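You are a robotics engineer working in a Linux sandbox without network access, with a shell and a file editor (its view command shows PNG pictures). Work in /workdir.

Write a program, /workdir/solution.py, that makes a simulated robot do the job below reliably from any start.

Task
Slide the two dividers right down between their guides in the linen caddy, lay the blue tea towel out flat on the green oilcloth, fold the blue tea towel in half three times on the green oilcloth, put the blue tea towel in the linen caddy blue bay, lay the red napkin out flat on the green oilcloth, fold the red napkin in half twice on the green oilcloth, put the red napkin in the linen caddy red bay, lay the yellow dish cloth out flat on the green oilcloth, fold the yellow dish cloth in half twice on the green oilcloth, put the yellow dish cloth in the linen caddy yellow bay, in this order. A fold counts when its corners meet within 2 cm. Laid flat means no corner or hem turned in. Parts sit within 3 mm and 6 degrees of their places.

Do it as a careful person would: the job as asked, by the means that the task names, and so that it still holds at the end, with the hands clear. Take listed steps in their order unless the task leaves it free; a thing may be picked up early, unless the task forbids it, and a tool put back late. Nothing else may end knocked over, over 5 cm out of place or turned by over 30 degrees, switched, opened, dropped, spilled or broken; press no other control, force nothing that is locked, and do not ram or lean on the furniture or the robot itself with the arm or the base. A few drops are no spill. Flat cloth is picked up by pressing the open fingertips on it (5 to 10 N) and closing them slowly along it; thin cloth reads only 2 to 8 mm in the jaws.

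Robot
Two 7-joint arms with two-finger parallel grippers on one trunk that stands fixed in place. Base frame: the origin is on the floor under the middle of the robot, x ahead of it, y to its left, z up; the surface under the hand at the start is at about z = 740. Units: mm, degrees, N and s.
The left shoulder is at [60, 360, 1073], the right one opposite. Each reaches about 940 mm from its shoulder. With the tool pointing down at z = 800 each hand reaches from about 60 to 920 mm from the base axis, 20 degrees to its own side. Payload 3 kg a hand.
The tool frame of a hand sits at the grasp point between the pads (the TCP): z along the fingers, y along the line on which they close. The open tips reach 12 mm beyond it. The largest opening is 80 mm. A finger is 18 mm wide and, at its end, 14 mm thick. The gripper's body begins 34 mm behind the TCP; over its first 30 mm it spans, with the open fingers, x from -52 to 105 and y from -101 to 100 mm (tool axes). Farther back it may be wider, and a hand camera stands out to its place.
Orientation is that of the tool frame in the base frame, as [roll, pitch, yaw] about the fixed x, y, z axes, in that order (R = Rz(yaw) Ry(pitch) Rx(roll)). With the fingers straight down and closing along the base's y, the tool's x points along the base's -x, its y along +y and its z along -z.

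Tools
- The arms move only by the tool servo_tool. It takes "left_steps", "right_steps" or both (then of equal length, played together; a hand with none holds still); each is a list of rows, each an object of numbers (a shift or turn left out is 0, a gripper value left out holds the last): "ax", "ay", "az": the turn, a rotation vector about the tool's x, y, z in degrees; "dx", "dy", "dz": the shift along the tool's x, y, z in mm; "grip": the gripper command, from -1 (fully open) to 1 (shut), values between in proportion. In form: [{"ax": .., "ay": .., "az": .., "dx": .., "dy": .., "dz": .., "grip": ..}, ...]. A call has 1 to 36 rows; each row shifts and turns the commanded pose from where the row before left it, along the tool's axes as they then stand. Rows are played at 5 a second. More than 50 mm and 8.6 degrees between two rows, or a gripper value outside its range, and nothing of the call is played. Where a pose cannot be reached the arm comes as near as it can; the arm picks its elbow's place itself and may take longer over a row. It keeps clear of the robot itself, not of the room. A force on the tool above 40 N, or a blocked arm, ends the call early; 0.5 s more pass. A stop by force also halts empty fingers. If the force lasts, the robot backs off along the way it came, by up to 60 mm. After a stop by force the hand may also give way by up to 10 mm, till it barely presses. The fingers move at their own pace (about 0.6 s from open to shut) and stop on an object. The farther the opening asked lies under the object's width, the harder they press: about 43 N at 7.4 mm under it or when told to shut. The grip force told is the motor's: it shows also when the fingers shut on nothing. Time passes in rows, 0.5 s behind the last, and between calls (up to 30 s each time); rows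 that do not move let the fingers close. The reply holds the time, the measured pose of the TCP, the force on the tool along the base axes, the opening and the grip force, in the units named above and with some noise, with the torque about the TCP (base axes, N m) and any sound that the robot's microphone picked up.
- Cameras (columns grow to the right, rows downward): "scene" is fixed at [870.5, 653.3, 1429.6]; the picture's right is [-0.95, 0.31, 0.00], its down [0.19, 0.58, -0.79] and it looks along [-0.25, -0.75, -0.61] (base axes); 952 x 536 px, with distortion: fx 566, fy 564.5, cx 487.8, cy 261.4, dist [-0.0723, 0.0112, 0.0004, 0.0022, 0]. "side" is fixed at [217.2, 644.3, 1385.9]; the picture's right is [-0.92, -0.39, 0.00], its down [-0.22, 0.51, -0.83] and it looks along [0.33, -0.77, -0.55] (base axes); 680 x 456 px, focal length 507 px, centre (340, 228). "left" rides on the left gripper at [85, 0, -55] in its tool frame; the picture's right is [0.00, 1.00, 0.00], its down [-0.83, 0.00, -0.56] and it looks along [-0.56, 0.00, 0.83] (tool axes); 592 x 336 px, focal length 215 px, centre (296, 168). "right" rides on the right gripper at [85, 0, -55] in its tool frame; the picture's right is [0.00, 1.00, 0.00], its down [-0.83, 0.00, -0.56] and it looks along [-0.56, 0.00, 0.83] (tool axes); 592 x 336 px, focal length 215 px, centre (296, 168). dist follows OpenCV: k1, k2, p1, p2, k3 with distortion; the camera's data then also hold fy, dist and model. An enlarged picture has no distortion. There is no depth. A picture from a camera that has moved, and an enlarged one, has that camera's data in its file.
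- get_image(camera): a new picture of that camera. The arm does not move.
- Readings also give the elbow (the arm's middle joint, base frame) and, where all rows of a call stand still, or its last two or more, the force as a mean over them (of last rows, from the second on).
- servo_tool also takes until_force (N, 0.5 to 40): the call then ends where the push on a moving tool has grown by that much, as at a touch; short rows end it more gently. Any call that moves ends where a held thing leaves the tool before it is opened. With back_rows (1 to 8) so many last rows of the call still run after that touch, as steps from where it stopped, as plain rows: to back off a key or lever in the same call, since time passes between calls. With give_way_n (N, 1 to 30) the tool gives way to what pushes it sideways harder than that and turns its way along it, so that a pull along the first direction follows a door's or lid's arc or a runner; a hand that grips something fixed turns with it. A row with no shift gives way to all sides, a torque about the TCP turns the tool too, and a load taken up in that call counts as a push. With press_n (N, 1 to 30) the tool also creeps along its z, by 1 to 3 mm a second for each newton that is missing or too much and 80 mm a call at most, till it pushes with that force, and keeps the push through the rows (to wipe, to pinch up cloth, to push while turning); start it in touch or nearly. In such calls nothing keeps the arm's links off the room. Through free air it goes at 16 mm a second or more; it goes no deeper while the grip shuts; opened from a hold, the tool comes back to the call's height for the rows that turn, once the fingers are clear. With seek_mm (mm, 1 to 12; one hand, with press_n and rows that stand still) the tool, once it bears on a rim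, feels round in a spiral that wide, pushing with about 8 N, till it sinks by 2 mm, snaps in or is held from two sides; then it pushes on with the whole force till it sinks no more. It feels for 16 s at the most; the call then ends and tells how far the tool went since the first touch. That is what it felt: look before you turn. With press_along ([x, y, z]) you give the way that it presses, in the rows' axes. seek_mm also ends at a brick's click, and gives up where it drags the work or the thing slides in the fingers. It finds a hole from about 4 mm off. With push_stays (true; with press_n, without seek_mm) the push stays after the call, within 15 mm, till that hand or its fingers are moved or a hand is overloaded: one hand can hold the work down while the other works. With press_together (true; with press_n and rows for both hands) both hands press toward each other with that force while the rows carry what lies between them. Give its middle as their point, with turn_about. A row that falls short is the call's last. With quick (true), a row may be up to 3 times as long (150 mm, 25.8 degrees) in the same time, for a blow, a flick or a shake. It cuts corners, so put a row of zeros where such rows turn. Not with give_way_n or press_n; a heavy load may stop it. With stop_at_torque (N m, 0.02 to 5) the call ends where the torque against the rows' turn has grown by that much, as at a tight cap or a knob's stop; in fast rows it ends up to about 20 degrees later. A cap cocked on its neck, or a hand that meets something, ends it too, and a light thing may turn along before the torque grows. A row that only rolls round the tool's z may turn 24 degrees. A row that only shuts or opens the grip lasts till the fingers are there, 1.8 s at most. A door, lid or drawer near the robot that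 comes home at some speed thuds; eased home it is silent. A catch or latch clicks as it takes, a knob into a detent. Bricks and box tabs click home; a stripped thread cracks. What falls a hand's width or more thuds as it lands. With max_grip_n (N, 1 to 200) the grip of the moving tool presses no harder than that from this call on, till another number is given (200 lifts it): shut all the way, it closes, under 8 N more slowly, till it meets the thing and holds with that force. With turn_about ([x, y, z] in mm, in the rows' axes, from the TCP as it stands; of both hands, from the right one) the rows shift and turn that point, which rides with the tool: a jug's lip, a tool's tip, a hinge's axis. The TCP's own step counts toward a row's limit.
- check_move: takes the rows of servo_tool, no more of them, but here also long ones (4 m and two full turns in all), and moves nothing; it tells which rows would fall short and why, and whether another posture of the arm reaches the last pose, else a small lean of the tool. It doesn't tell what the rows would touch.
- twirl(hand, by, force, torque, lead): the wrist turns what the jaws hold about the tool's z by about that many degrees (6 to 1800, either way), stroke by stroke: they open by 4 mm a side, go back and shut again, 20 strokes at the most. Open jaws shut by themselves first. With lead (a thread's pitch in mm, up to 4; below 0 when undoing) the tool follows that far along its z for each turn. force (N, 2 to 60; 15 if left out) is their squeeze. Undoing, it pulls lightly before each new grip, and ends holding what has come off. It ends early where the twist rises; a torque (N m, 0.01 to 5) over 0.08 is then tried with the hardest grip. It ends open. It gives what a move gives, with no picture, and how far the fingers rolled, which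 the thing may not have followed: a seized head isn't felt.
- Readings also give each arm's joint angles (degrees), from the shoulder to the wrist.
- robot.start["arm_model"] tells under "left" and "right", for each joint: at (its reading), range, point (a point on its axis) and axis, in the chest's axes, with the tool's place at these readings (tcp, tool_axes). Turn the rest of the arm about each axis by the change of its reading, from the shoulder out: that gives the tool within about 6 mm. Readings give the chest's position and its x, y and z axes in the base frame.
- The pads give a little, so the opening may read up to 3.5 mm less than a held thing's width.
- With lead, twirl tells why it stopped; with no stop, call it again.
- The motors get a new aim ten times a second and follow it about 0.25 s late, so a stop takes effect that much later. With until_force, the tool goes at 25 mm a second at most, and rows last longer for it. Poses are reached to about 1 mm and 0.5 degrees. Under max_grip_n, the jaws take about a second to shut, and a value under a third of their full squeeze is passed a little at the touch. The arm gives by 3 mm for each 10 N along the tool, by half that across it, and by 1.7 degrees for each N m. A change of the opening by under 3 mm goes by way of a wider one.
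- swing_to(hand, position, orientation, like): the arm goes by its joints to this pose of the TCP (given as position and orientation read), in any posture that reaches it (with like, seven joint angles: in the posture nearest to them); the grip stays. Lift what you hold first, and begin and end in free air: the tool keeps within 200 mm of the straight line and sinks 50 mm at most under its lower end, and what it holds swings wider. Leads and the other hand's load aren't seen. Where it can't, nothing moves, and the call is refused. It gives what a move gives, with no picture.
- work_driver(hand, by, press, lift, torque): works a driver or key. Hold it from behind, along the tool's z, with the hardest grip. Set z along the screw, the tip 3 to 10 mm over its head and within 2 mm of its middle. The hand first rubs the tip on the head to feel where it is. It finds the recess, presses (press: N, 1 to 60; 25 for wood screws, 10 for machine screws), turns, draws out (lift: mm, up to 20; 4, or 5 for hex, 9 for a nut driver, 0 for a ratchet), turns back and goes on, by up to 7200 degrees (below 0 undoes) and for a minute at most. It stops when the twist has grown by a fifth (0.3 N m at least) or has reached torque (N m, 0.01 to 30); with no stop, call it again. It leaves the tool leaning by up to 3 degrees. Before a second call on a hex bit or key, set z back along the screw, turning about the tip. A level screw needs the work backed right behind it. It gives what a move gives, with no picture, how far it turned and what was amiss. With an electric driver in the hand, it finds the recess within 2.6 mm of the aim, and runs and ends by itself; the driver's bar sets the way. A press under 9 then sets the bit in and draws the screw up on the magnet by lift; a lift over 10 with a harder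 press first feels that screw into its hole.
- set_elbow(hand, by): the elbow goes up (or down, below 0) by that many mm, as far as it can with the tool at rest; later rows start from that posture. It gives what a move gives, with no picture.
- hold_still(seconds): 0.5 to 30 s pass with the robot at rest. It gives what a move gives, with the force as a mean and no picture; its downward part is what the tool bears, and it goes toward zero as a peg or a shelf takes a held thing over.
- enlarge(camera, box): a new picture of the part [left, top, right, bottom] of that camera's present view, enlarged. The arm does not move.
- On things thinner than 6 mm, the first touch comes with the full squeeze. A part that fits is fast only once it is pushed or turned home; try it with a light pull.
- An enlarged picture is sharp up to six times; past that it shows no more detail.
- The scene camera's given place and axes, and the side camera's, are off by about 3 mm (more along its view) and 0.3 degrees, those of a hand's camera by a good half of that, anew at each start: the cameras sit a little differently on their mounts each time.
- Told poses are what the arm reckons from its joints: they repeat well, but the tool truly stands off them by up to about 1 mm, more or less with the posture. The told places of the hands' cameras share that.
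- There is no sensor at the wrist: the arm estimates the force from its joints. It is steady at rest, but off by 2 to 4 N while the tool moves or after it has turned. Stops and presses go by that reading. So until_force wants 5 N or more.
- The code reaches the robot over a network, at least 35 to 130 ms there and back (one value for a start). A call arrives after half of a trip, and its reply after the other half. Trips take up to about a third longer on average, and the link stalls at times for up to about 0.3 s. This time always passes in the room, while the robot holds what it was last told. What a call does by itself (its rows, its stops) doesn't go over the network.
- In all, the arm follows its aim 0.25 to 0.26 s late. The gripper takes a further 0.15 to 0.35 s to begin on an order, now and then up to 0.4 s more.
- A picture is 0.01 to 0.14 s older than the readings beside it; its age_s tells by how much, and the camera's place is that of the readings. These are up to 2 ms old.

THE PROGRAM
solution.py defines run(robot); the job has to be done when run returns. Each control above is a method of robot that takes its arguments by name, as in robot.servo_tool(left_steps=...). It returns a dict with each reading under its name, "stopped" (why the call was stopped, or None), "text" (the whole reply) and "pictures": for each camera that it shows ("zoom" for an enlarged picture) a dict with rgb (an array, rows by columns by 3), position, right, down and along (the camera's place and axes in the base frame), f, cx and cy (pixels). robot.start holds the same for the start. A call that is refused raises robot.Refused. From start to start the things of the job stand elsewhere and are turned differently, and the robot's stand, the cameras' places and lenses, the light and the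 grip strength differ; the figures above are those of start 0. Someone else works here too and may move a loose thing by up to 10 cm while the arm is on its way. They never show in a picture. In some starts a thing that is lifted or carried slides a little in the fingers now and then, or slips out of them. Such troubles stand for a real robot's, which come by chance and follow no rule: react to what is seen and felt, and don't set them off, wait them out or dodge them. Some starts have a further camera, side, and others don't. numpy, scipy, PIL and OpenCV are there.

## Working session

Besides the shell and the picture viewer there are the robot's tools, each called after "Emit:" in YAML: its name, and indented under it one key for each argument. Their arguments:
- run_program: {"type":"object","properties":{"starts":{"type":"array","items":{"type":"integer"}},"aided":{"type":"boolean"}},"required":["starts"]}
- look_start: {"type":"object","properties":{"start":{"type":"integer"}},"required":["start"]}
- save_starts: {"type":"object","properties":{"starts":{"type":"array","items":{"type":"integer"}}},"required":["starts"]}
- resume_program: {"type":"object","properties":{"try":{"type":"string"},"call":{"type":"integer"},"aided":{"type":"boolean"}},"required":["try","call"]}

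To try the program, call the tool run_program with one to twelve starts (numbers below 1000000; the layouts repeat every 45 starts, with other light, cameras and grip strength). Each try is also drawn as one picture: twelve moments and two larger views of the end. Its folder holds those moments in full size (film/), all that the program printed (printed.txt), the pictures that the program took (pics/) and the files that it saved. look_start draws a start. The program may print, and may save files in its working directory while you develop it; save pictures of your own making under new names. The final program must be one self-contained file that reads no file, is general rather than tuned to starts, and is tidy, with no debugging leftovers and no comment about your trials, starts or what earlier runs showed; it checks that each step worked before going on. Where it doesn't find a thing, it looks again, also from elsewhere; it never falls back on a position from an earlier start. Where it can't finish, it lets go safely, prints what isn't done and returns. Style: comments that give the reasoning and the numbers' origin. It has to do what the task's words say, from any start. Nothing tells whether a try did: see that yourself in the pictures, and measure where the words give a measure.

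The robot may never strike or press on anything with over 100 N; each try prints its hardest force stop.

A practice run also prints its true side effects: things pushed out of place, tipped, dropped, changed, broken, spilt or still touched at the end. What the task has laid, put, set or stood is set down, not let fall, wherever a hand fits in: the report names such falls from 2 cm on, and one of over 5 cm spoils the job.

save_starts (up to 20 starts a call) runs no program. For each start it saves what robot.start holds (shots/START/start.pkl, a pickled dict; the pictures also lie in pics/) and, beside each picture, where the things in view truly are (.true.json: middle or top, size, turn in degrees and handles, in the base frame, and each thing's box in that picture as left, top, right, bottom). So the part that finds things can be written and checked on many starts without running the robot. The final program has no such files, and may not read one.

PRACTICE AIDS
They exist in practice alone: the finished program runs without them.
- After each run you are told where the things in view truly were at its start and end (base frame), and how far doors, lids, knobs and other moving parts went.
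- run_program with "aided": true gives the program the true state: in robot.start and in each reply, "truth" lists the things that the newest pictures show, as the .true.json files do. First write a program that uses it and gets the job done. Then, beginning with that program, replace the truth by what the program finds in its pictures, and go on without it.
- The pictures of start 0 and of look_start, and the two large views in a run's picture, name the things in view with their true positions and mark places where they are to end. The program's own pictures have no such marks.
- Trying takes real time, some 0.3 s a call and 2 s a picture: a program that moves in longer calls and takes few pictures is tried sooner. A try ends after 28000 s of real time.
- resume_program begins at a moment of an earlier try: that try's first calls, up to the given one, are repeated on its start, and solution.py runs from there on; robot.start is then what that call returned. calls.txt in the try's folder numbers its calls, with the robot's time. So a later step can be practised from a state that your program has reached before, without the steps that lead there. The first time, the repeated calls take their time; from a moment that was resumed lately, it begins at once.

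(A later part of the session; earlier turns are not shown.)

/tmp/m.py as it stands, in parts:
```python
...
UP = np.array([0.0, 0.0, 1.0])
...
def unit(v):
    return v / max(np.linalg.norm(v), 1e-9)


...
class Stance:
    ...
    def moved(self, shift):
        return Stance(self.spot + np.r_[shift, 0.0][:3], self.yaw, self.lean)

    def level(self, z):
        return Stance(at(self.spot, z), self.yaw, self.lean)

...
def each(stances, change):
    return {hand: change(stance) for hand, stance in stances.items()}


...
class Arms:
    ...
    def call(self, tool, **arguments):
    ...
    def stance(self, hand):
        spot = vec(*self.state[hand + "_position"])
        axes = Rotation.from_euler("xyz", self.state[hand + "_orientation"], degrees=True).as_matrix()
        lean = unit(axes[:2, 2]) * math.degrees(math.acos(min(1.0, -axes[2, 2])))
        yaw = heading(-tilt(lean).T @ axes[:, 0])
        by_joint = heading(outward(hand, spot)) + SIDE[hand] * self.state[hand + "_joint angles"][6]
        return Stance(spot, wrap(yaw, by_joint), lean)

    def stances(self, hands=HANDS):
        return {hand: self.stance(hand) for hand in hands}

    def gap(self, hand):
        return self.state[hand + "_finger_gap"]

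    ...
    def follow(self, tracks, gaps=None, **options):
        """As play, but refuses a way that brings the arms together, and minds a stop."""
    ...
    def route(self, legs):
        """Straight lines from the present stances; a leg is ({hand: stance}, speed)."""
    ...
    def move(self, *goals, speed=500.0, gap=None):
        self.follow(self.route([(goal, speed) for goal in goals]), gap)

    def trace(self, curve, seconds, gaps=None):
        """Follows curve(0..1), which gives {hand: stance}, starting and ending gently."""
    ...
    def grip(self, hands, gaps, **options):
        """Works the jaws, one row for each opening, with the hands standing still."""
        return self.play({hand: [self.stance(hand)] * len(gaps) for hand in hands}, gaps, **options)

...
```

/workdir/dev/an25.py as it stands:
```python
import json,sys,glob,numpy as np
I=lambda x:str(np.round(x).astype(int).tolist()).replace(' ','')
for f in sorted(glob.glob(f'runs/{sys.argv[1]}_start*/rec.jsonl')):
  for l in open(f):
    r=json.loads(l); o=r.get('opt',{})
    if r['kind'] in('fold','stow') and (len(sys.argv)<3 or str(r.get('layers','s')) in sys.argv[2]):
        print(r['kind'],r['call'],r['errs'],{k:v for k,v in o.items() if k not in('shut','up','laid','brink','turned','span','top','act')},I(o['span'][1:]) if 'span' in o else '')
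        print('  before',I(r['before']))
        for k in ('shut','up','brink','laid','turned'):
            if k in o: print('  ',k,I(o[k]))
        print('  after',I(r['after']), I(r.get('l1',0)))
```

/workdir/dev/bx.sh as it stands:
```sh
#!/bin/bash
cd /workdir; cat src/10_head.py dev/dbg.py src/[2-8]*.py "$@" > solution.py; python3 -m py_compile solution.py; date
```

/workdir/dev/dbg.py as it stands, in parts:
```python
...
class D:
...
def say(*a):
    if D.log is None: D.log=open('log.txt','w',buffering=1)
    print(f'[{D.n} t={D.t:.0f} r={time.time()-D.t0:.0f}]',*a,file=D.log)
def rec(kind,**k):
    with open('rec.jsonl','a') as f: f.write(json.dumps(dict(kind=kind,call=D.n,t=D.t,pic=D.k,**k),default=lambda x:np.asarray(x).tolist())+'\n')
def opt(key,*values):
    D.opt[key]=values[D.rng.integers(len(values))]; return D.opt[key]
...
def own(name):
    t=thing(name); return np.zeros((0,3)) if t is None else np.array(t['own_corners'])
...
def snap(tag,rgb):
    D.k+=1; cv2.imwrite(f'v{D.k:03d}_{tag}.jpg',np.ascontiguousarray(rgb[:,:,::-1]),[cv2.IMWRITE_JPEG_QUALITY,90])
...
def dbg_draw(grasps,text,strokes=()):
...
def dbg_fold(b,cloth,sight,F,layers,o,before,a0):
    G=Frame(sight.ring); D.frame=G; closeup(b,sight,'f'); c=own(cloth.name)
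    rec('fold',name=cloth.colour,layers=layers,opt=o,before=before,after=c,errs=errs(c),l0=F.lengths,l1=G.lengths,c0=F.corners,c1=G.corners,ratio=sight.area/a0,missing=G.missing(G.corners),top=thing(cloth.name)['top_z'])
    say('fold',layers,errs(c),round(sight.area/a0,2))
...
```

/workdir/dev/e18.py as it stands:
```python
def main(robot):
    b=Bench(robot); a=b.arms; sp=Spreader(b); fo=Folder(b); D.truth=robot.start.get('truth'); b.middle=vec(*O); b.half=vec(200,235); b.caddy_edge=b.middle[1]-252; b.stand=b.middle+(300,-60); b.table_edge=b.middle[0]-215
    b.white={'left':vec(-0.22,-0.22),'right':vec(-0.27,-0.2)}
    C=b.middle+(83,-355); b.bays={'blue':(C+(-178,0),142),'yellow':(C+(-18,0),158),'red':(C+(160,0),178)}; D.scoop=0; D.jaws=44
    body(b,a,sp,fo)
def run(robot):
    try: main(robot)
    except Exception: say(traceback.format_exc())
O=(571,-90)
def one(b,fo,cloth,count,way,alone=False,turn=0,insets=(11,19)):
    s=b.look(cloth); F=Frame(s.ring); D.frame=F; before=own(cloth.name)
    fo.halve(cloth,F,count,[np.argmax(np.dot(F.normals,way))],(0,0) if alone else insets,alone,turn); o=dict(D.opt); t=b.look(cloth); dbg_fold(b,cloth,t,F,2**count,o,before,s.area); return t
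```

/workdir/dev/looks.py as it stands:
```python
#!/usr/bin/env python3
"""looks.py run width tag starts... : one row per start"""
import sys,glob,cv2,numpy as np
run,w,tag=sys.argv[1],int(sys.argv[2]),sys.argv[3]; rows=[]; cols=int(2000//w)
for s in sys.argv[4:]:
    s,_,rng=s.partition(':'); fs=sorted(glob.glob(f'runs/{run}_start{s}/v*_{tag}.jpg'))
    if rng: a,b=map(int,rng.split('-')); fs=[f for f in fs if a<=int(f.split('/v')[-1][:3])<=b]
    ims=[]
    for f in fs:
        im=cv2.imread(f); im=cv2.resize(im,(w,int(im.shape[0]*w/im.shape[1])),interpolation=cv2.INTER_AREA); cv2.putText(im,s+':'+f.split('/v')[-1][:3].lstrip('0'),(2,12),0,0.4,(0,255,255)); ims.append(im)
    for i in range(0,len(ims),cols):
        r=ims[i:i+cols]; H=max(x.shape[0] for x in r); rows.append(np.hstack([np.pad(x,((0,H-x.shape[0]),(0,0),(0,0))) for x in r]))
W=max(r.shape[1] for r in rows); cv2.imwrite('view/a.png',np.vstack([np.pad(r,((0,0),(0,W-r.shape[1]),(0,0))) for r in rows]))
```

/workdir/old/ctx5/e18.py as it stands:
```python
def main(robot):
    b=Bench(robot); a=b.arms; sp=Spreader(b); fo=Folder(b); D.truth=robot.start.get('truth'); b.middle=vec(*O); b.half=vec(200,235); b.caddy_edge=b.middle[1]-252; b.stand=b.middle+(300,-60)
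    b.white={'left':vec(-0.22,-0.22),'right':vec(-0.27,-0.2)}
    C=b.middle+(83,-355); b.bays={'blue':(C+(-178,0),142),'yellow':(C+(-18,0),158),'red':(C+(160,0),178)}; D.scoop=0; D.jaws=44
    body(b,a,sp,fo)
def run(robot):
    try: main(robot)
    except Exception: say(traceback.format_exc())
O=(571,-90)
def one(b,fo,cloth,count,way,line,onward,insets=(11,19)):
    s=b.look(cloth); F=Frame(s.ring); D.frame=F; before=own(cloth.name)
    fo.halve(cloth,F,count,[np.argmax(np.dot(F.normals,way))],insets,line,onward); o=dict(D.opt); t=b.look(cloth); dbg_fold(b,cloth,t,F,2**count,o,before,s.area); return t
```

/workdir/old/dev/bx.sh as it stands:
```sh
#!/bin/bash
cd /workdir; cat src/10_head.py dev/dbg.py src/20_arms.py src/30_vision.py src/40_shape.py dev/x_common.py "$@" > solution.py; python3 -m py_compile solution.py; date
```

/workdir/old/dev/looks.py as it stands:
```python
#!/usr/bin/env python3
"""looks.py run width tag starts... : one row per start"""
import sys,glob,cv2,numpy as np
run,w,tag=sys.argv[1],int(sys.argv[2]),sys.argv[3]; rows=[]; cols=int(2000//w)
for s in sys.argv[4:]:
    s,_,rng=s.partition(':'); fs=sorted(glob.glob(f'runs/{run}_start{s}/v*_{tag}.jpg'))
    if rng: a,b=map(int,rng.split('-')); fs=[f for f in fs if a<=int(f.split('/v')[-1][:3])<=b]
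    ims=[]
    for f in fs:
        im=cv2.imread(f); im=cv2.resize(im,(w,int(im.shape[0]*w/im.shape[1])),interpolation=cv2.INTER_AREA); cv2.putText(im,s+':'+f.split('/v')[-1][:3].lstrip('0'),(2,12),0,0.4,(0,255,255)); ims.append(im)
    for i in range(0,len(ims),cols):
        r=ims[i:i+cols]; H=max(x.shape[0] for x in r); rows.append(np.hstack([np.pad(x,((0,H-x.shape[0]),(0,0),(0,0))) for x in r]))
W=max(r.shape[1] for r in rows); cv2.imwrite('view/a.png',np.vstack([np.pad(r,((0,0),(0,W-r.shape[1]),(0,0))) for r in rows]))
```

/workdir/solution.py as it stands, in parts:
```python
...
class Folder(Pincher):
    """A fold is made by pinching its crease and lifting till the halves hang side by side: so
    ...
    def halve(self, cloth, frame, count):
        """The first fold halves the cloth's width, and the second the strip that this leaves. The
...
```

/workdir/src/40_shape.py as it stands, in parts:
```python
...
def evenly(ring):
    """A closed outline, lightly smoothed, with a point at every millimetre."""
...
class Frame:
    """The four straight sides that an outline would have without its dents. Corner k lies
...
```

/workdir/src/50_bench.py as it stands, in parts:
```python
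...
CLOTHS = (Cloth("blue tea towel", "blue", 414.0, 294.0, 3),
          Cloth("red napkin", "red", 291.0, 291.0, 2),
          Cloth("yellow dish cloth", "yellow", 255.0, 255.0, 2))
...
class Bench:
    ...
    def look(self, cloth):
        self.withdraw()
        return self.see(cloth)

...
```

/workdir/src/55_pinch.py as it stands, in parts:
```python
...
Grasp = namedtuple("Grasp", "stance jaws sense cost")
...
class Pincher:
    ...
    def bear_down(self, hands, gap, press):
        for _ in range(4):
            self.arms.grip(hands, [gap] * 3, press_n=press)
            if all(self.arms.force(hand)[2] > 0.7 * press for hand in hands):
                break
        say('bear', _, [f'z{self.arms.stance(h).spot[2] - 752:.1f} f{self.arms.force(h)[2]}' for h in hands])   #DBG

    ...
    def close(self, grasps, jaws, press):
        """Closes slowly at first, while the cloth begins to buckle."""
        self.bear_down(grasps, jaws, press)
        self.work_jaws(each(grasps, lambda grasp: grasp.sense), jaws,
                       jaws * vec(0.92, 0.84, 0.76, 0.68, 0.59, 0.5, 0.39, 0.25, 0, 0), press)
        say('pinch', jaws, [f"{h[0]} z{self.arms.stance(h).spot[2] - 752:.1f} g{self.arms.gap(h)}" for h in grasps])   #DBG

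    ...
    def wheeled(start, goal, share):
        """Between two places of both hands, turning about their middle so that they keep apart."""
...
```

```bash
cd /workdir; python3 - <<'E'
import json,glob,numpy as np,math
I=lambda x:str(np.round(x).astype(int).tolist()).replace(' ','')
for f in sorted(glob.glob('runs/02[0-7]_start*/rec.jsonl')):
  for l in open(f):
    r=json.loads(l); o=r.get('opt',{})
    if r['kind']=='fold' and (o.get('act','')[:1]=='P'):
        print(f.split('/')[1],r['name'][0],'pic',r['pic'],o['act'],r['errs'],{k:v for k,v in o.items() if k not in('laid','pad','d','act','how')}, 'd',np.round(o.get('d',0),1))
        print('    b',I(r['before']),'laid',I(o.get('laid',0)),'a',I(r['after']),'pad',I(o.get('pad',0)))
E
```

```text
020_start15 b pic 36 P2 [6, 10, 13, 16, 17, 19] {'bite': 38, 'scoop': 1.0, 'gaps': [3.2], 'short': 10, 'arc': 0.65, 'release': 2} d [-0.1 -1. ]
    b [[604,-312,744],[611,102,756],[601,99,759],[602,-307,742]] laid [[605,-320,744],[591,-307,780],[574,-308,776],[604,-315,742]] a [[606,-325,742],[603,-335,750],[590,-332,748],[604,-319,741]] pad [[537,-299]]
020_start15 b pic 58 P1 [3, 24, 379, 382, 403, 406] {'bite': 38, 'gaps': [2.6, 3.0], 'short': 22, 'arc': 0.65, 'release': 1} d [-1.  -0.1]
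    b [[387,-306,754],[356,96,742],[644,123,755],[669,-286,749]] laid [[383,-310,748],[332,89,742],[370,98,760],[413,-291,743]] a [[366,-315,744],[337,87,717],[337,90,715],[365,-291,764]] pad [[372,91],[403,-287]]
020_start18 b pic 13 P1 [14, 19, 383, 391, 402, 410] {'bite': 38, 'gaps': [2.8, 2.5], 'short': 22, 'arc': 0.65, 'release': 1} d [-1.  0.]
    b [[668,-314,745],[667,97,745],[386,102,756],[382,-311,754]] laid [[402,-305,743],[400,85,757],[378,102,756],[375,-310,754]] a [[354,-300,760],[357,83,751],[353,102,749],[342,-308,747]] pad [[401,93],[401,-283]]
020_start18 b pic 18 P2 [6, 17, 20, 60, 78, 80] {'bite': 26, 'scoop': 1.0, 'gaps': [2.2], 'short': 10, 'arc': 0.9, 'release': 1} d [-0.1 -1. ]
    b [[354,-300,760],[357,83,751],[353,102,749],[342,-308,747]] laid [[347,-311,757],[406,-270,743],[365,-305,745],[341,-316,747]] a [[336,-351,752],[402,-310,743],[352,-344,746],[337,-357,747]] pad [[420,-299]]
020_start20 y pic 13 P1 [8, 24, 239, 246, 248, 255] {'bite': 26, 'gaps': [2.9, 1.8], 'short': 10, 'arc': 0.65, 'release': 1} d [-1. -0.]
    b [[676,-230,741],[435,-224,756],[428,32,752],[680,27,741]] laid [[428,-215,742],[426,-225,741],[413,29,741],[431,24,742]] a [[417,-219,744],[441,-223,751],[373,23,745],[379,17,762]] pad [[432,21],[438,-208]]
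020_start20 y pic 18 P2 [6, 7, 22, 25, 27, 30] {'bite': 26, 'scoop': 0.6, 'gaps': [3.2], 'short': 10, 'arc': 0.9, 'release': 1} d [ 0.2 -1. ]
    b [[417,-219,744],[441,-223,751],[373,23,745],[379,17,762]] laid [[417,-231,745],[446,-233,751],[454,-220,768],[423,-224,750]] a [[416,-231,745],[446,-233,751],[441,-230,758],[420,-225,752]] pad [[483,-202]]
020_start20 y pic 63 P1 [5, 12, 246, 249, 251, 254] {'bite': 38, 'gaps': [2.9, 2.9], 'short': 22, 'arc': 0.9, 'release': 1} d [-1.  0.]
    b [[425,-225,751],[670,-220,741],[679,29,741],[437,23,755]] laid [[413,-227,751],[447,-227,746],[450,25,744],[423,20,755]] a [[409,-224,751],[421,-222,758],[436,29,755],[435,24,754]] pad [[451,17],[449,-212]]
020_start20 y pic 68 P2 [12, 42, 52, 171, 177, 185] {'bite': 26, 'scoop': 1.0, 'gaps': [2.5], 'short': 22, 'arc': 0.65, 'release': 1} d [-0.1 -1. ]
    b [[409,-224,751],[421,-222,758],[436,29,755],[435,24,754]] laid [[396,-239,751],[408,-237,758],[449,-202,764],[451,-61,741]] a [[394,-247,752],[406,-246,758],[441,-270,743],[470,-87,741]] pad [[473,-207]]
020_start23 y pic 13 P1 [4, 8, 241, 242, 249, 251] {'bite': 38, 'gaps': [3.2, 2.8], 'short': 22, 'arc': 0.65, 'release': 1} d [-1.  -0.2]
    b [[577,3,742],[325,-36,741],[369,-281,753],[619,-249,743]] laid [[348,-35,747],[316,-38,741],[359,-285,748],[384,-273,745]] a [[320,-39,749],[316,-38,741],[358,-285,745],[357,-277,754]] pad [[351,-48],[384,-266]]
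020_start23 y pic 55 P1 [5, 46, 223, 226, 244, 248] {'bite': 26, 'gaps': [1.8, 2.0], 'short': 22, 'arc': 0.9, 'release': 2} d [-1.   0.1]
    b [[616,-298,748],[640,-42,741],[387,-19,748],[364,-265,741]] laid [[386,-269,755],[420,-50,742],[381,-20,745],[348,-264,741]] a [[328,-262,748],[378,-45,754],[341,-18,748],[331,-266,741]] pad [[407,-34],[388,-262]]
020_start23 y pic 60 P2 [1, 37, 37, 79, 80, 92] {'bite': 38, 'scoop': 1.0, 'gaps': [2.8], 'short': 10, 'arc': 0.65, 'release': 2} d [-0.1 -1. ]
    b [[328,-262,748],[378,-45,754],[341,-18,748],[331,-266,741]] laid [[327,-281,744],[369,-260,764],[296,-208,738],[327,-281,741]] a [[317,-309,745],[354,-304,745],[297,-232,740],[317,-308,741]] pad [[396,-264]]
020_start3 b pic 16 P1 [12, 17, 405, 406, 413, 414] {'bite': 38, 'gaps': [3.1, 2.7], 'short': 10, 'arc': 0.65, 'release': 1} d [-1.  0.]
    b [[419,110,754],[413,-304,754],[698,-305,749],[700,102,750]] laid [[402,116,742],[402,-300,746],[418,-287,755],[420,102,757]] a [[410,116,742],[403,-298,745],[391,-297,743],[395,108,743]] pad [[421,99],[419,-280]]
020_start3 b pic 43 P2 [7, 15, 30, 36, 44, 50] {'bite': 38, 'scoop': 1.0, 'gaps': [3.5], 'short': 10, 'arc': 0.9, 'release': 1} d [ 0.1 -1. ]
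    b [[570,117,768],[621,-290,743],[618,-295,745],[576,104,761]] laid [[594,-278,792],[623,-292,744],[620,-297,746],[591,-264,772]] a [[618,-344,746],[626,-295,743],[621,-300,743],[615,-329,762]] pad [[550,-290]]
020_start3 b pic 78 P4 [18, 99, 102, 114, 132, 163] {'bite': 26, 'scoop': 0.6, 'gaps': [2.3], 'short': 10, 'arc': 0.65, 'release': 2} d [ 0.5 -0.9]
    b [[502,-250,741],[547,-108,741],[605,-195,745],[621,-192,755]] laid [[522,-276,741],[544,-115,747],[600,-215,744],[612,-224,753]] a [[524,-280,741],[544,-118,747],[601,-217,743],[613,-231,751]] pad [[566,-206]]
020_start5 y pic 15 P1 [9, 17, 238, 246, 249, 257] {'bite': 38, 'gaps': [2.2, 2.6], 'short': 22, 'arc': 0.65, 'release': 2} d [-1.  -0.1]
    b [[633,1,753],[661,-250,747],[411,-277,742],[383,-30,751]] laid [[402,-35,769],[434,-268,768],[402,-273,742],[381,-26,742]] a [[366,-39,741],[400,-283,741],[397,-275,742],[378,-27,743]] pad [[405,-39],[435,-266]]
020_start5 y pic 20 P2 [9, 23, 30, 152, 172, 181] {'bite': 26, 'scoop': 1.0, 'gaps': [3.3], 'short': 22, 'arc': 0.9, 'release': 2} d [ 0.1 -1. ]
    b [[366,-39,741],[400,-283,741],[397,-275,742],[378,-27,743]] laid [[403,-263,756],[399,-293,741],[396,-285,742],[380,-111,743]] a [[404,-263,756],[399,-293,741],[396,-285,742],[375,-114,741]] pad [[461,-256]]
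020_start5 y pic 31 P1 [9, 29, 223, 224, 248, 250] {'bite': 38, 'gaps': [4.4, 2.6], 'short': 10, 'arc': 0.9, 'release': 1} d [-1.  -0.1]
    b [[665,-253,750],[413,-283,751],[386,-34,751],[632,-3,749]] laid [[424,-268,758],[399,-281,745],[364,-37,746],[392,-39,759]] a [[386,-255,741],[400,-280,750],[382,-31,749],[391,-32,746]] pad [[394,-47],[424,-267]]
020_start5 y pic 47 P1 [10, 30, 248, 248, 256, 257] {'bite': 26, 'gaps': [2.2, 2.2], 'short': 10, 'arc': 0.9, 'release': 1} d [-1.  -0.1]
    b [[664,-242,741],[644,6,741],[392,-13,749],[412,-266,741]] laid [[426,-267,743],[397,-15,754],[394,-19,741],[426,-271,741]] a [[414,-264,747],[398,-17,753],[408,-16,741],[443,-270,741]] pad [[398,-22],[425,-250]]
020_start5 y pic 52 P2 [8, 19, 19, 19, 24, 27] {'bite': 26, 'scoop': 1.0, 'gaps': [6.3], 'short': 10, 'arc': 0.9, 'release': 2} d [ 0.1 -1. ]
    b [[414,-264,747],[398,-17,753],[408,-16,741],[443,-270,741]] laid [[412,-285,743],[425,-226,762],[432,-237,748],[438,-283,741]] a [[411,-288,744],[421,-304,741],[430,-287,756],[438,-287,741]] pad [[478,-252]]
020_start5 y pic 69 P2 [3, 3, 6, 6, 7, 9] {'bite': 38, 'scoop': 1.0, 'gaps': [6.3], 'short': 22, 'arc': 0.65, 'release': 2} d [ 0. -1.]
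    b [[557,-25,753],[552,-270,761],[553,-278,741],[558,-26,747]] laid [[550,-238,774],[552,-284,762],[553,-292,741],[544,-236,772]] a [[559,-298,752],[556,-299,750],[553,-300,741],[558,-292,753]] pad [[495,-255]]
020_start5 y pic 94 P2 [9, 13, 19, 140, 144, 153] {'bite': 26, 'scoop': 0.6, 'gaps': [4.1], 'short': 10, 'arc': 0.65, 'release': 1} d [ 0. -1.]
    b [[556,-22,756],[547,-30,754],[560,-278,744],[559,-269,754]] laid [[545,-278,760],[550,-134,741],[562,-291,741],[559,-284,752]] a [[548,-281,758],[548,-141,741],[563,-293,742],[560,-285,753]] pad [[498,-270]]
```

```bash
cd /workdir; python3 - <<'E'
import glob,cv2,numpy as np,json
rows=[]
for s,name in ((1,'red'),(8,'red'),(11,'red'),(11,'yellow'),(30,'blue'),(12,'yellow')):
    d=f'runs/034_start{s}'; pics=[]
    for l in open(d+'/rec.jsonl'):
        r=json.loads(l)
        if r['kind']=='look' and r['name']==name and r['share']>0.75: pics.append(r['pic']+1)
    ims=[]
    for k in pics:
        f=f'{d}/v{k:03d}_look.jpg'
        if glob.glob(f):
            im=cv2.resize(cv2.imread(f),(330,285),interpolation=cv2.INTER_AREA); cv2.putText(im,f'{s}:{k}',(2,14),0,0.5,(0,255,255),1); ims.append(im)
    ims=ims[:6]; ims+= [np.zeros((285,330,3),np.uint8)]*(6-len(ims)); rows.append(np.hstack(ims))
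cv2.imwrite('view/a.png',np.vstack(rows))
E
```

```text
(no output)
```

View /workdir/view/a.png

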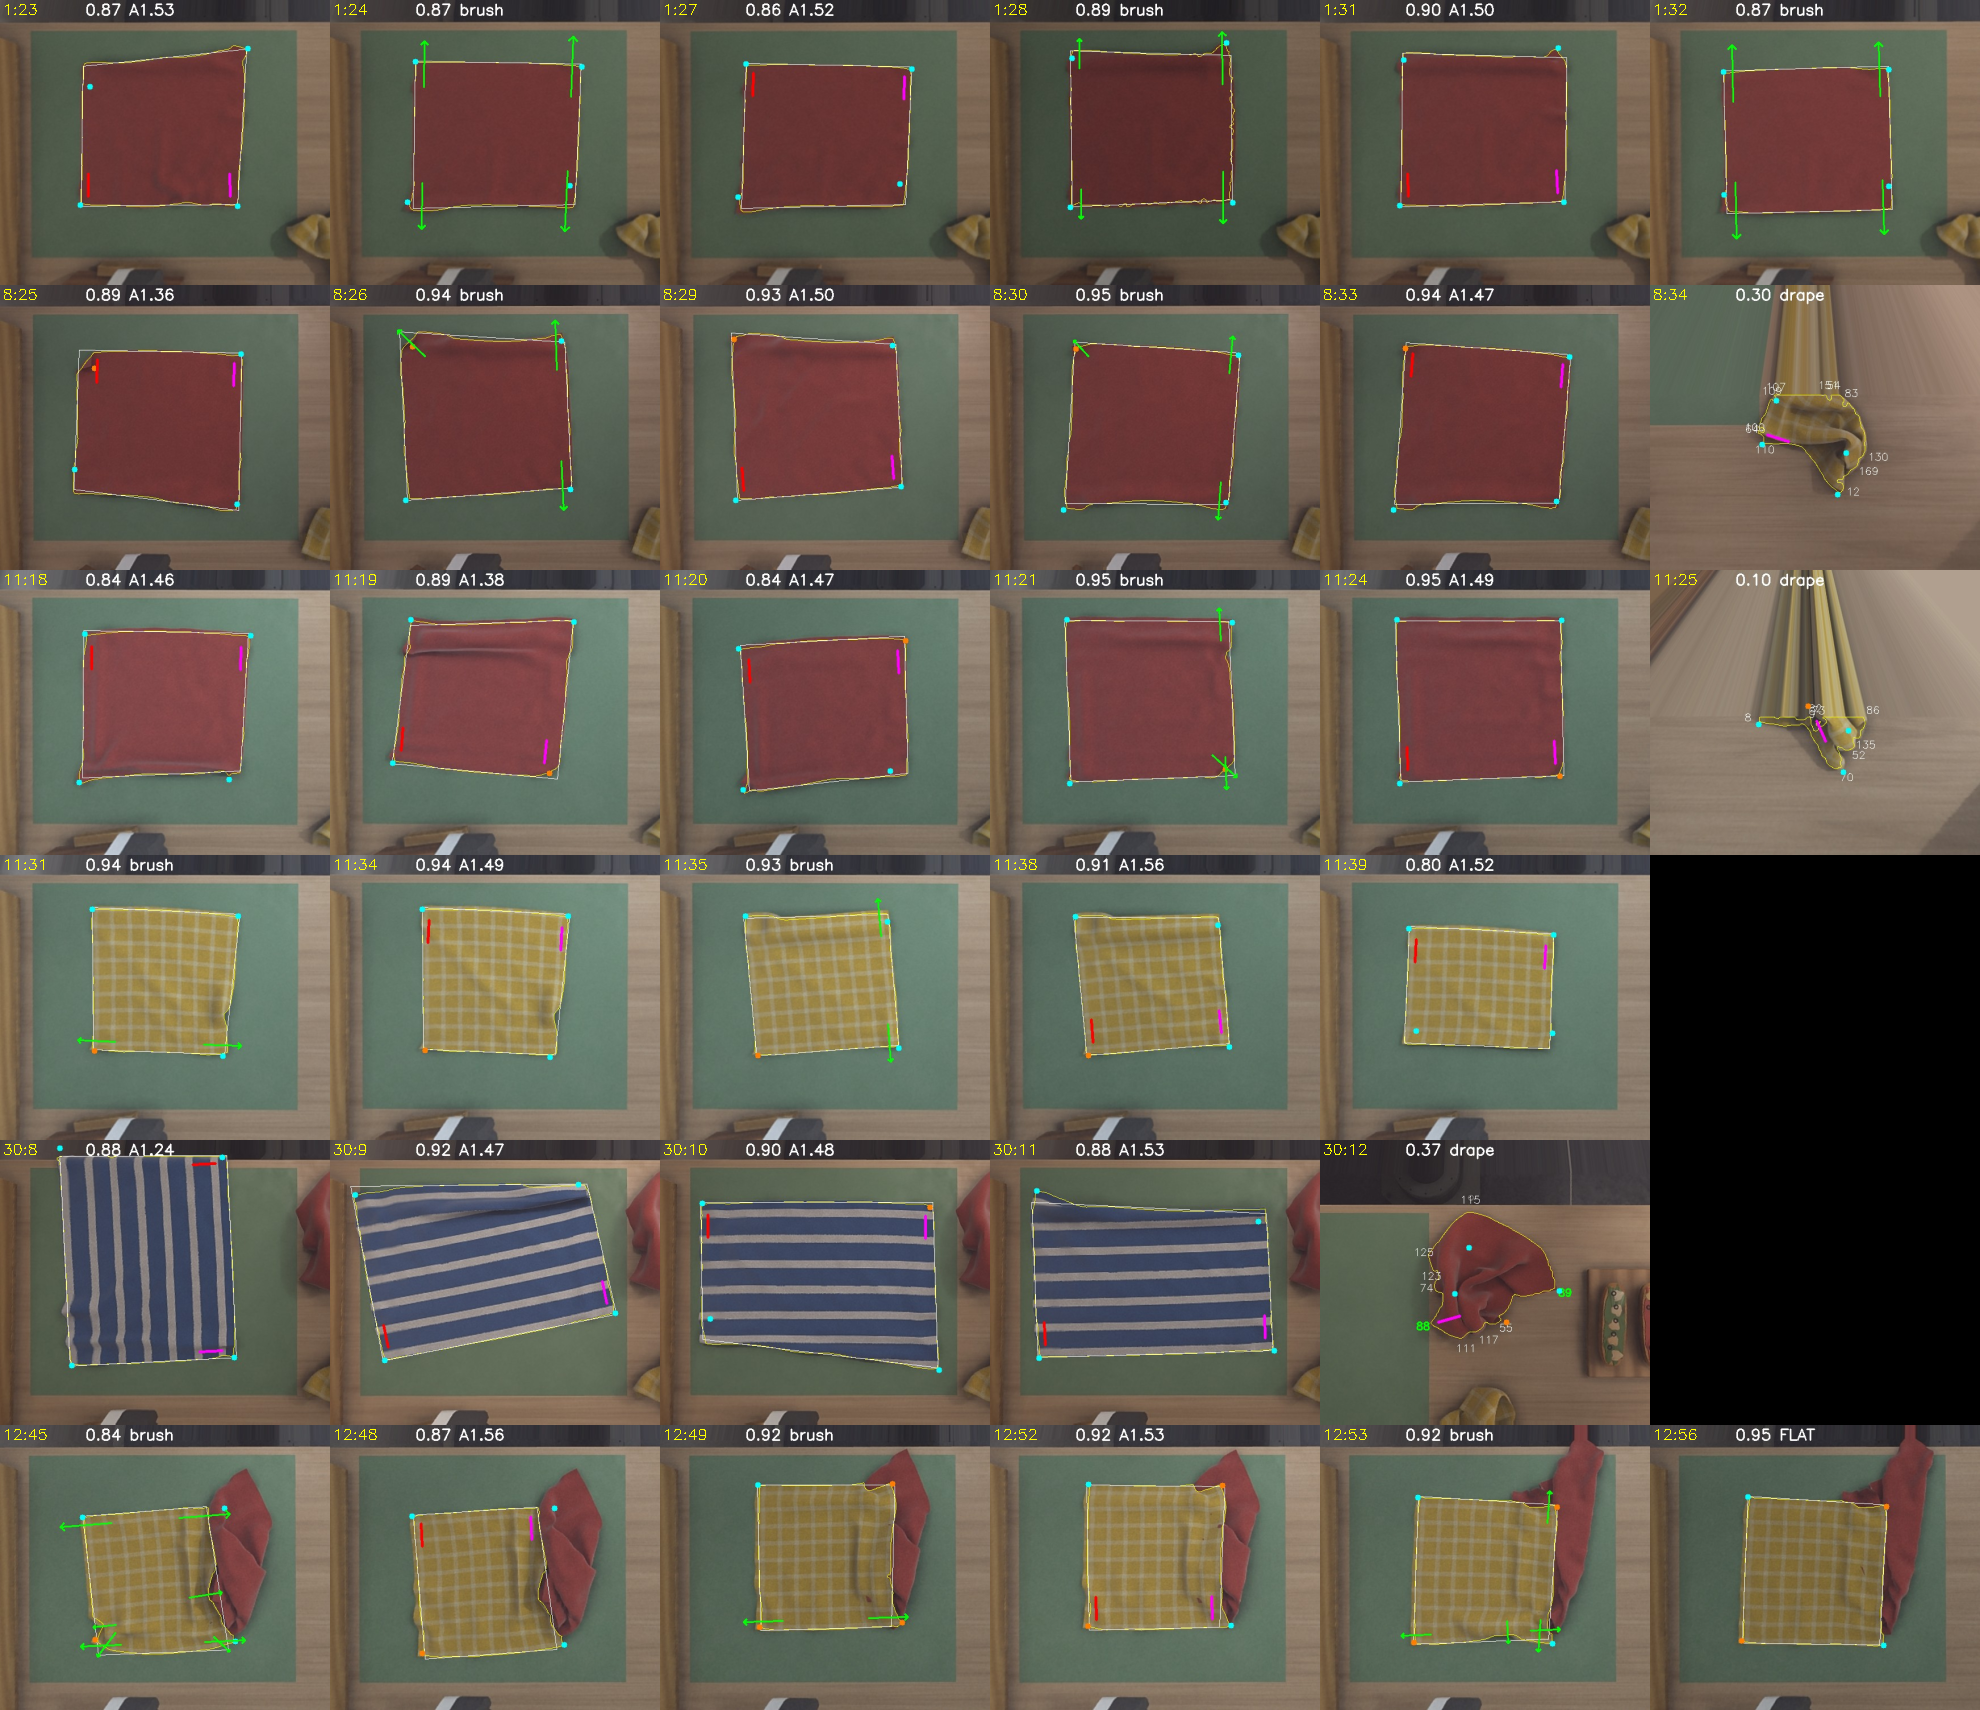

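```bash
cd /workdir; python3 - <<'E'
import json,glob,numpy as np,math
I=lambda x:str(np.round(x).astype(int).tolist()).replace(' ','')
W={'blue':293,'red':290,'yellow':254}
for f in sorted(glob.glob('runs/034_start*/rec.jsonl'),key=lambda d:int(d.split('start')[1].split('/')[0])):
  prev=None
  for l in open(f):
    r=json.loads(l); o=r.get('opt',{})
    if r['kind']=='pinch': pin=r
    if r['kind']=='look':
        if o.get('act','')[:1]=='A' and 'laid' in o and r['share']>0.76 and prev>0.76 and 'trouble' not in o:
            L=np.array(o['laid']); A=np.array(r['truth']['own_corners']); w=o['way']; i=np.argsort(-w*L[:,0]); h=sorted(i[:2],key=lambda k:L[k,1]); t=sorted(i[2:],key=lambda k:L[k,1])
            print(f.split('/')[1][9:],r['name'][0],'+-'[w<0],'j',pin['jaws'],pin['last'],f"{prev:.2f}->{r['share']:.2f}",'laid len-W',I(w*(L[h,0]-L[t,0])-W[r['name']]),'z',I(L[h,2]-741),'moved',I(w*(A[h,0]-L[h,0])),'trail moved',I(w*(A[t,0]-L[t,0])),'after',I(w*(A[h,0]-A[t,0])-W[r['name']]),'z',I(A[h,2]-741))
        prev=r['share']
E
```

```text
0 b + j 44 [2.8, 2.8] 0.91->1.00 laid len-W [-38,-37] z [8,4] moved [46,48] trail moved [9,12] after [-1,-1] z [5,2]
0 r + j 44 [3.0, 2.5] 0.84->1.00 laid len-W [-57,-45] z [11,12] moved [47,47] trail moved [5,1] after [-15,1] z [8,1]
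1 b - j 44 [2.9, 3.0] 0.91->1.00 laid len-W [-42,-36] z [9,7] moved [47,49] trail moved [9,13] after [-4,0] z [0,4]
1 r + j 44 [2.3, 2.3] 0.87->0.87 laid len-W [-45,-76] z [9,0] moved [13,0] trail moved [11,5] after [-43,-81] z [3,0]
1 r - j 44 [2.2, 2.3] 0.86->0.89 laid len-W [-71,-46] z [0,0] moved [50,57] trail moved [7,20] after [-28,-9] z [0,3]
1 r + j 44 [2.3, 2.2] 0.90->0.87 laid len-W [-73,-77] z [4,0] moved [8,-1] trail moved [9,7] after [-74,-85] z [5,0]
4 y - j 44 [2.4, 2.6] 0.92->1.00 laid len-W [-44,-45] z [4,6] moved [54,53] trail moved [12,6] after [-2,2] z [1,0]
7 b + j 56 [5.7, 3.3] 0.95->0.99 laid len-W [-56,-72] z [9,4] moved [60,70] trail moved [21,6] after [-17,-8] z [2,0]
7 b - j 56 [3.0, 2.7] 0.99->0.98 laid len-W [-55,-69] z [6,7] moved [67,61] trail moved [23,7] after [-11,-15] z [0,0]
8 r - j 44 [1.8, 2.4] 0.89->0.94 laid len-W [-45,-65] z [33,0] moved [38,51] trail moved [13,15] after [-20,-29] z [15,0]
8 r + j 44 [2.0, 2.2] 0.93->0.95 laid len-W [-47,-74] z [6,0] moved [46,49] trail moved [6,6] after [-7,-31] z [0,0]
8 r - j 44 [2.4, 2.2] 0.94->0.89 laid len-W [-75,-99] z [13,0] moved [50,58] trail moved [4,15] after [-29,-56] z [3,0]
9 b + j 44 [2.6, 2.7] 0.91->0.96 laid len-W [-41,-17] z [8,2] moved [49,37] trail moved [9,23] after [-1,-3] z [0,0]
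9 r - j 44 [2.4, 2.6] 0.88->0.91 laid len-W [-40,-66] z [15,0] moved [41,54] trail moved [10,15] after [-9,-27] z [4,0]
11 r - j 56 [2.0, 2.0] 0.84->0.89 laid len-W [-73,-79] z [0,7] moved [52,58] trail moved [17,3] after [-38,-24] z [0,4]
11 r + j 56 [2.4, 2.7] 0.89->0.84 laid len-W [-65,-58] z [0,7] moved [66,8] trail moved [43,11] after [-42,-61] z [2,0]
11 r - j 56 [3.1, 2.4] 0.84->0.95 laid len-W [-57,-77] z [10,12] moved [63,53] trail moved [8,8] after [-2,-32] z [1,3]
11 r + j 56 [2.0, 2.7] 0.95->0.82 laid len-W [-79,-65] z [1,0] moved [4,6] trail moved [5,9] after [-80,-68] z [0,0]
11 y - j 56 [2.4, 2.7] 0.94->0.93 laid len-W [-66,-66] z [9,0] moved [59,59] trail moved [2,25] after [-9,-32] z [0,0]
11 y + j 56 [2.4, 2.7] 0.91->0.80 laid len-W [-72,-82] z [0,0] moved [-1,13] trail moved [1,12] after [-74,-81] z [0,0]
12 b + j 44 [2.5, 2.5] 0.88->0.77 laid len-W [-104,-134] z [0,0] moved [-4,-2] trail moved [7,4] after [-115,-140] z [0,0]
12 b - j 44 [2.3, 2.3] 0.77->0.99 laid len-W [-36,-46] z [9,7] moved [50,46] trail moved [15,14] after [-1,-14] z [0,0]
12 r - j 44 [2.3, 2.5] 0.87->0.96 laid len-W [-62,-42] z [12,7] moved [59,51] trail moved [5,11] after [-8,-2] z [0,0]
12 y - j 44 [2.3, 2.8] 0.87->0.92 laid len-W [-55,-21] z [6,14] moved [58,31] trail moved [7,20] after [-4,-10] z [0,8]
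12 y + j 44 [2.8, 2.5] 0.92->0.92 laid len-W [-36,-48] z [9,26] moved [44,40] trail moved [7,6] after [1,-14] z [6,3]
13 b - j 44 [2.9, 3.5] 0.83->0.98 laid len-W [-40,-43] z [9,4] moved [45,49] trail moved [7,15] after [-2,-9] z [0,0]
21 r - j 44 [2.7, 3.4] 0.79->0.88 laid len-W [-47,-54] z [8,6] moved [10,56] trail moved [8,7] after [-45,-5] z [0,0]
21 r + j 44 [2.3, 3.0] 0.88->1.00 laid len-W [-47,-39] z [11,7] moved [50,49] trail moved [5,8] after [-2,2] z [0,0]
30 b - j 56 [2.6, 2.6] 0.88->0.92 laid len-W [-39,-56] z [30,0] moved [39,61] trail moved [2,72] after [-2,-67] z [0,0]
30 b + j 56 [2.6, 2.3] 0.92->0.90 laid len-W [-87,-57] z [0,6] moved [-1,66] trail moved [2,16] after [-90,-7] z [0,0]
30 b - j 56 [7.9, 9.9] 0.90->0.88 laid len-W [-51,-66] z [5,3] moved [61,7] trail moved [9,7] after [1,-66] z [2,0]
30 b + j 56 [3.3, 3.0] 0.88->0.86 laid len-W [-67,-71] z [1,5] moved [25,10] trail moved [8,5] after [-50,-66] z [0,0]
30 y - j 56 [5.6, 3.6] 0.86->0.97 laid len-W [-61,-44] z [7,5] moved [62,60] trail moved [9,16] after [-8,0] z [4,0]
```

```bash
cd /workdir
cat > /tmp/x.py <<'E'
def prof(b,h='right'): snap('t',b.arms.call('enlarge',camera=h,box=[196,150,396,290])['pictures']['zoom']['rgb'])
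def take_up(self, stances, jaws, layers):
    grasps = each(stances, lambda stance: Grasp(stance, jaws, 0, 0)); a=self.arms; b=self.bench
    dbg_draw(grasps, 'M')
    middle = (stances["left"].xy + stances["right"].xy) / 2
    wide = each(stances, lambda stance: stance.moved(unit(stance.xy - middle) * 40).level(self.bench.CRUISE + 40))
    start = a.stances()
    a.trace(lambda share: self.wheeled(start, wide, share), 1.6, 42)
    a.follow(a.route([(each(stances, lambda stance: stance.moved(UP * rise)), speed) for rise, speed in ((26, 300), (4, 80))]), 42)
    self.bear_down(grasps, 42, 10)
    a.grip(grasps, np.linspace(42, 24, 6)[1:], press_n=10); prof(b)
    a.move(each(a.stances(grasps), lambda stance: stance.moved(UP * 8)), speed=60)
    a.grip(grasps,[jaws]*2); prof(b)
    self.bear_down(grasps, jaws, 10)
    a.grip(grasps, np.linspace(jaws, 34, 6)[1:], press_n=10); prof(b)
    a.grip(grasps, [28,22], press_n=10); prof(b)
    a.grip(grasps, [15,0,0], press_n=10); prof(b); prof(b,'left')
    D.opt['gaps'] = [a.gap(h) for h in stances]; D.opt['shut'] = own(D.last[1].name)
    return True
Folder.take_up=take_up; JAWS={2:(58,)}
def body(b,a,sp,fo):
    cloth=CLOTHS[0]._replace(folds=2); s=b.look(cloth); F=Frame(s.ring); D.frame=F; before=own(cloth.name)
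    fo.halve(cloth,F,1); o=dict(D.opt); t=b.look(cloth); dbg_fold(b,cloth,t,F,2,o,before,s.area)
E
bash dev/bx.sh dev/e18.py /tmp/x.py
```

```text
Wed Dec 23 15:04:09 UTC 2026
```

Emit:
resume_program:
  try: "032_start3"
  call: 49
  aided: true

```text
start 3: the program ran to its end; ended at 114 s after 29 calls; force stops 0; side effects: none; picture: runs/035_start3/film.png
truly, at the start (base frame, mm): divider middle [853.0, -146.0, 769.0], turned 83.0 degrees; divider middle [902.0, -152.0, 769.0], turned 83.0 degrees; blue tea towel middle [644.0, -101.0, 758.0], its own corners [[604.0, -214.0, 742.0], [602.0, -99.0, 741.0], [692.0, -20.0, 741.0], [787.0, -167.0, 742.0]], 27% lying open; green oilcloth top [571.0, -90.0, 740.0], turned 90.0 degrees; linen caddy blue bay top [476.0, -445.0, 746.0], turned 90.0 degrees; red napkin middle [509.0, 199.0, 759.0], its own corners [[517.0, 115.0, 741.0], [598.0, 196.0, 768.0], [541.0, 328.0, 752.0], [432.0, 155.0, 741.0]], 28% lying open; linen caddy red bay top [814.0, -445.0, 746.0], turned 90.0 degrees; yellow dish cloth middle [739.0, 265.0, 754.0], its own corners [[854.0, 272.0, 753.0], [804.0, 287.0, 741.0], [624.0, 312.0, 741.0], [703.0, 159.0, 742.0]], 37% lying open; linen caddy yellow bay top [636.0, -445.0, 746.0], turned 90.0 degrees; linen caddy middle [654.0, -445.0, 762.0], turned -90.0 degrees; green baguette pizza middle [566.0, 461.0, 761.0], turned 88.0 degrees; serving board middle [566.0, 495.0, 746.0], turned 90.0 degrees; red baguette pizza middle [566.0, 529.0, 761.0], turned 93.0 degrees; divider stand middle [877.0, -149.0, 750.0], turned 83.0 degrees
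truly, at the end (base frame, mm): divider middle [852.0, -146.0, 769.0], turned 83.0 degrees; divider middle [902.0, -152.0, 769.0], turned 83.0 degrees; blue tea towel middle [567.0, -72.0, 744.0], its own corners [[473.0, -146.0, 750.0], [461.0, -128.0, 753.0], [473.0, -136.0, 754.0], [474.0, -148.0, 741.0]], 27% lying open; green oilcloth top [571.0, -90.0, 740.0], turned 90.0 degrees; linen caddy blue bay top [476.0, -445.0, 746.0], turned 90.0 degrees; red napkin middle [510.0, 198.0, 756.0], its own corners [[547.0, 93.0, 745.0], [598.0, 197.0, 769.0], [541.0, 328.0, 753.0], [432.0, 155.0, 741.0]], 30% lying open; linen caddy red bay top [814.0, -445.0, 746.0], turned 90.0 degrees; yellow dish cloth middle [739.0, 265.0, 754.0], its own corners [[854.0, 272.0, 753.0], [804.0, 287.0, 741.0], [624.0, 312.0, 741.0], [703.0, 159.0, 742.0]], 37% lying open; linen caddy yellow bay top [636.0, -445.0, 746.0], turned 90.0 degrees; linen caddy middle [654.0, -445.0, 762.0], turned -90.0 degrees
```

```bash
cd /workdir; cut -c1-200 runs/035_start3/log.txt; python3 dev/an25.py 035; python3 dev/looks.py 035 490 '[tf]' 3
```

```text
[2 t=0 r=1] look 1 0.50 own [[595,-319,741],[390,41,750],[395,37,750],[597,-318,745]] open 0.51 top 750.0
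[5 t=84 r=8] bear 0 ['z3.4 f7.9', 'z3.7 f9.9']
[11 t=90 r=24] bear 0 ['z3.6 f8.5', 'z3.8 f7.6']
[25 t=114 r=105] elbow right [11.4, 18.9, -5.3, 85.3, 4.2, 98.8, 6.3]
[27 t=114 r=106] look 8 0.26 own [[473,-146,750],[461,-128,753],[473,-136,754],[474,-148,741]] open 0.27 top 757.0
[29 t=114 r=107] fold 2 [2, 10, 12, 14, 22, 24] 0.53
fold 29 [2, 10, 12, 14, 22, 24] {'jaws': 58, 'gaps': [3.5, 3.9], 'upgap': [3.5, 3.9]} [30,126,10]
  before [[595,-319,741],[390,41,750],[395,37,750],[597,-318,745]]
   shut [[580,-291,741],[411,18,750],[416,13,750],[582,-290,746]]
   up [[493,-138,759],[498,-126,754],[485,-119,768],[497,-155,764]]
   brink [[311,-131,764],[310,-123,760],[295,-132,776],[329,-138,767]]
   laid [[472,-147,750],[460,-128,753],[472,-136,754],[473,-148,741]]
  after [[473,-146,750],[461,-128,753],[473,-136,754],[474,-148,741]] [146,208,154,219]
```

View /workdir/view/a.png

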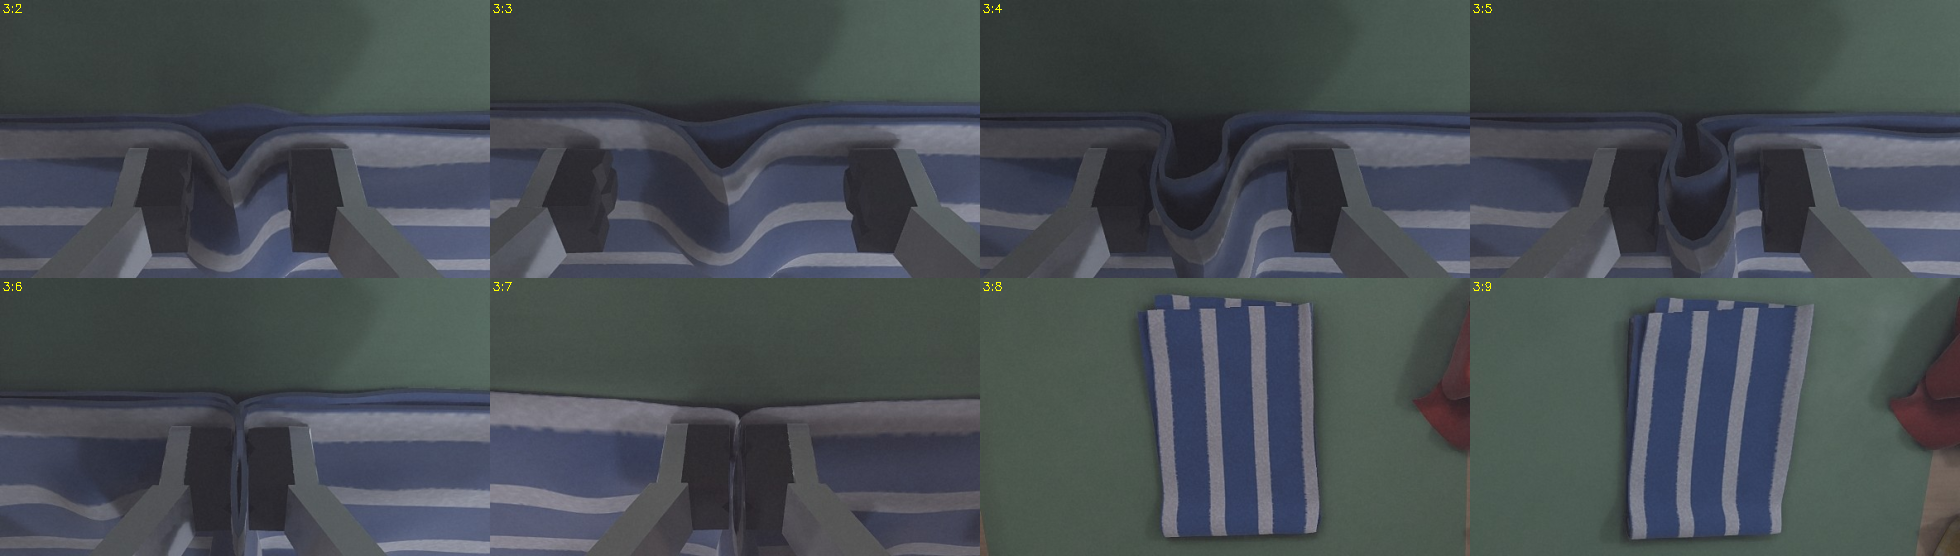

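```bash
cd /workdir; cat > /tmp/x.py <<'E'
def prof(b,h='right'): snap('t',b.arms.call('enlarge',camera=h,box=[196,150,396,290])['pictures']['zoom']['rgb'])
def take_up(self, stances, jaws, layers):
    grasps = each(stances, lambda stance: Grasp(stance, jaws, 0, 0)); a=self.arms; b=self.bench
    dbg_draw(grasps, 'M'); nm=D.last[1].name
    middle = (stances["left"].xy + stances["right"].xy) / 2
    wide = each(stances, lambda stance: stance.moved(unit(stance.xy - middle) * 40).level(self.bench.CRUISE + 40))
    start = a.stances()
    a.trace(lambda share: self.wheeled(start, wide, share), 1.6, jaws)
    a.follow(a.route([(each(stances, lambda stance: stance.moved(UP * 36)), 300), ({'left':stances['left'].moved(UP*4)},80)]), jaws)
    self.close({'left':grasps['left']}, jaws, 10); prof(b); say(own(nm).tolist())
    low=a.stance('left'); a.move({'left':low.moved(UP*LIFT)},speed=100); prof(b); say(own(nm).tolist())
    a.move({'left':low.moved(UP*3),'right':stances['right'].moved(UP*4)},speed=80); prof(b); say(own(nm).tolist())
    g={'right':grasps['right']}
    self.bear_down(g, jaws, 10)
    a.grip(g, np.linspace(jaws, 34, 6)[1:], press_n=10); prof(b)
    a.grip(g, [28,22], press_n=10); prof(b)
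    a.grip(g, [15,0,0], press_n=10); prof(b)
    D.opt['gaps'] = [a.gap(h) for h in stances]; D.opt['shut'] = own(D.last[1].name)
    return True
Folder.take_up=take_up; JAWS={2:(58,)}; LIFT=40
def body(b,a,sp,fo):
    cloth=CLOTHS[0]._replace(folds=2); s=b.look(cloth); F=Frame(s.ring); D.frame=F; before=own(cloth.name)
    fo.halve(cloth,F,1); o=dict(D.opt); t=b.look(cloth); dbg_fold(b,cloth,t,F,2,o,before,s.area)
E
bash dev/bx.sh dev/e18.py /tmp/x.py
```

```text
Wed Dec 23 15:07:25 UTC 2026
```

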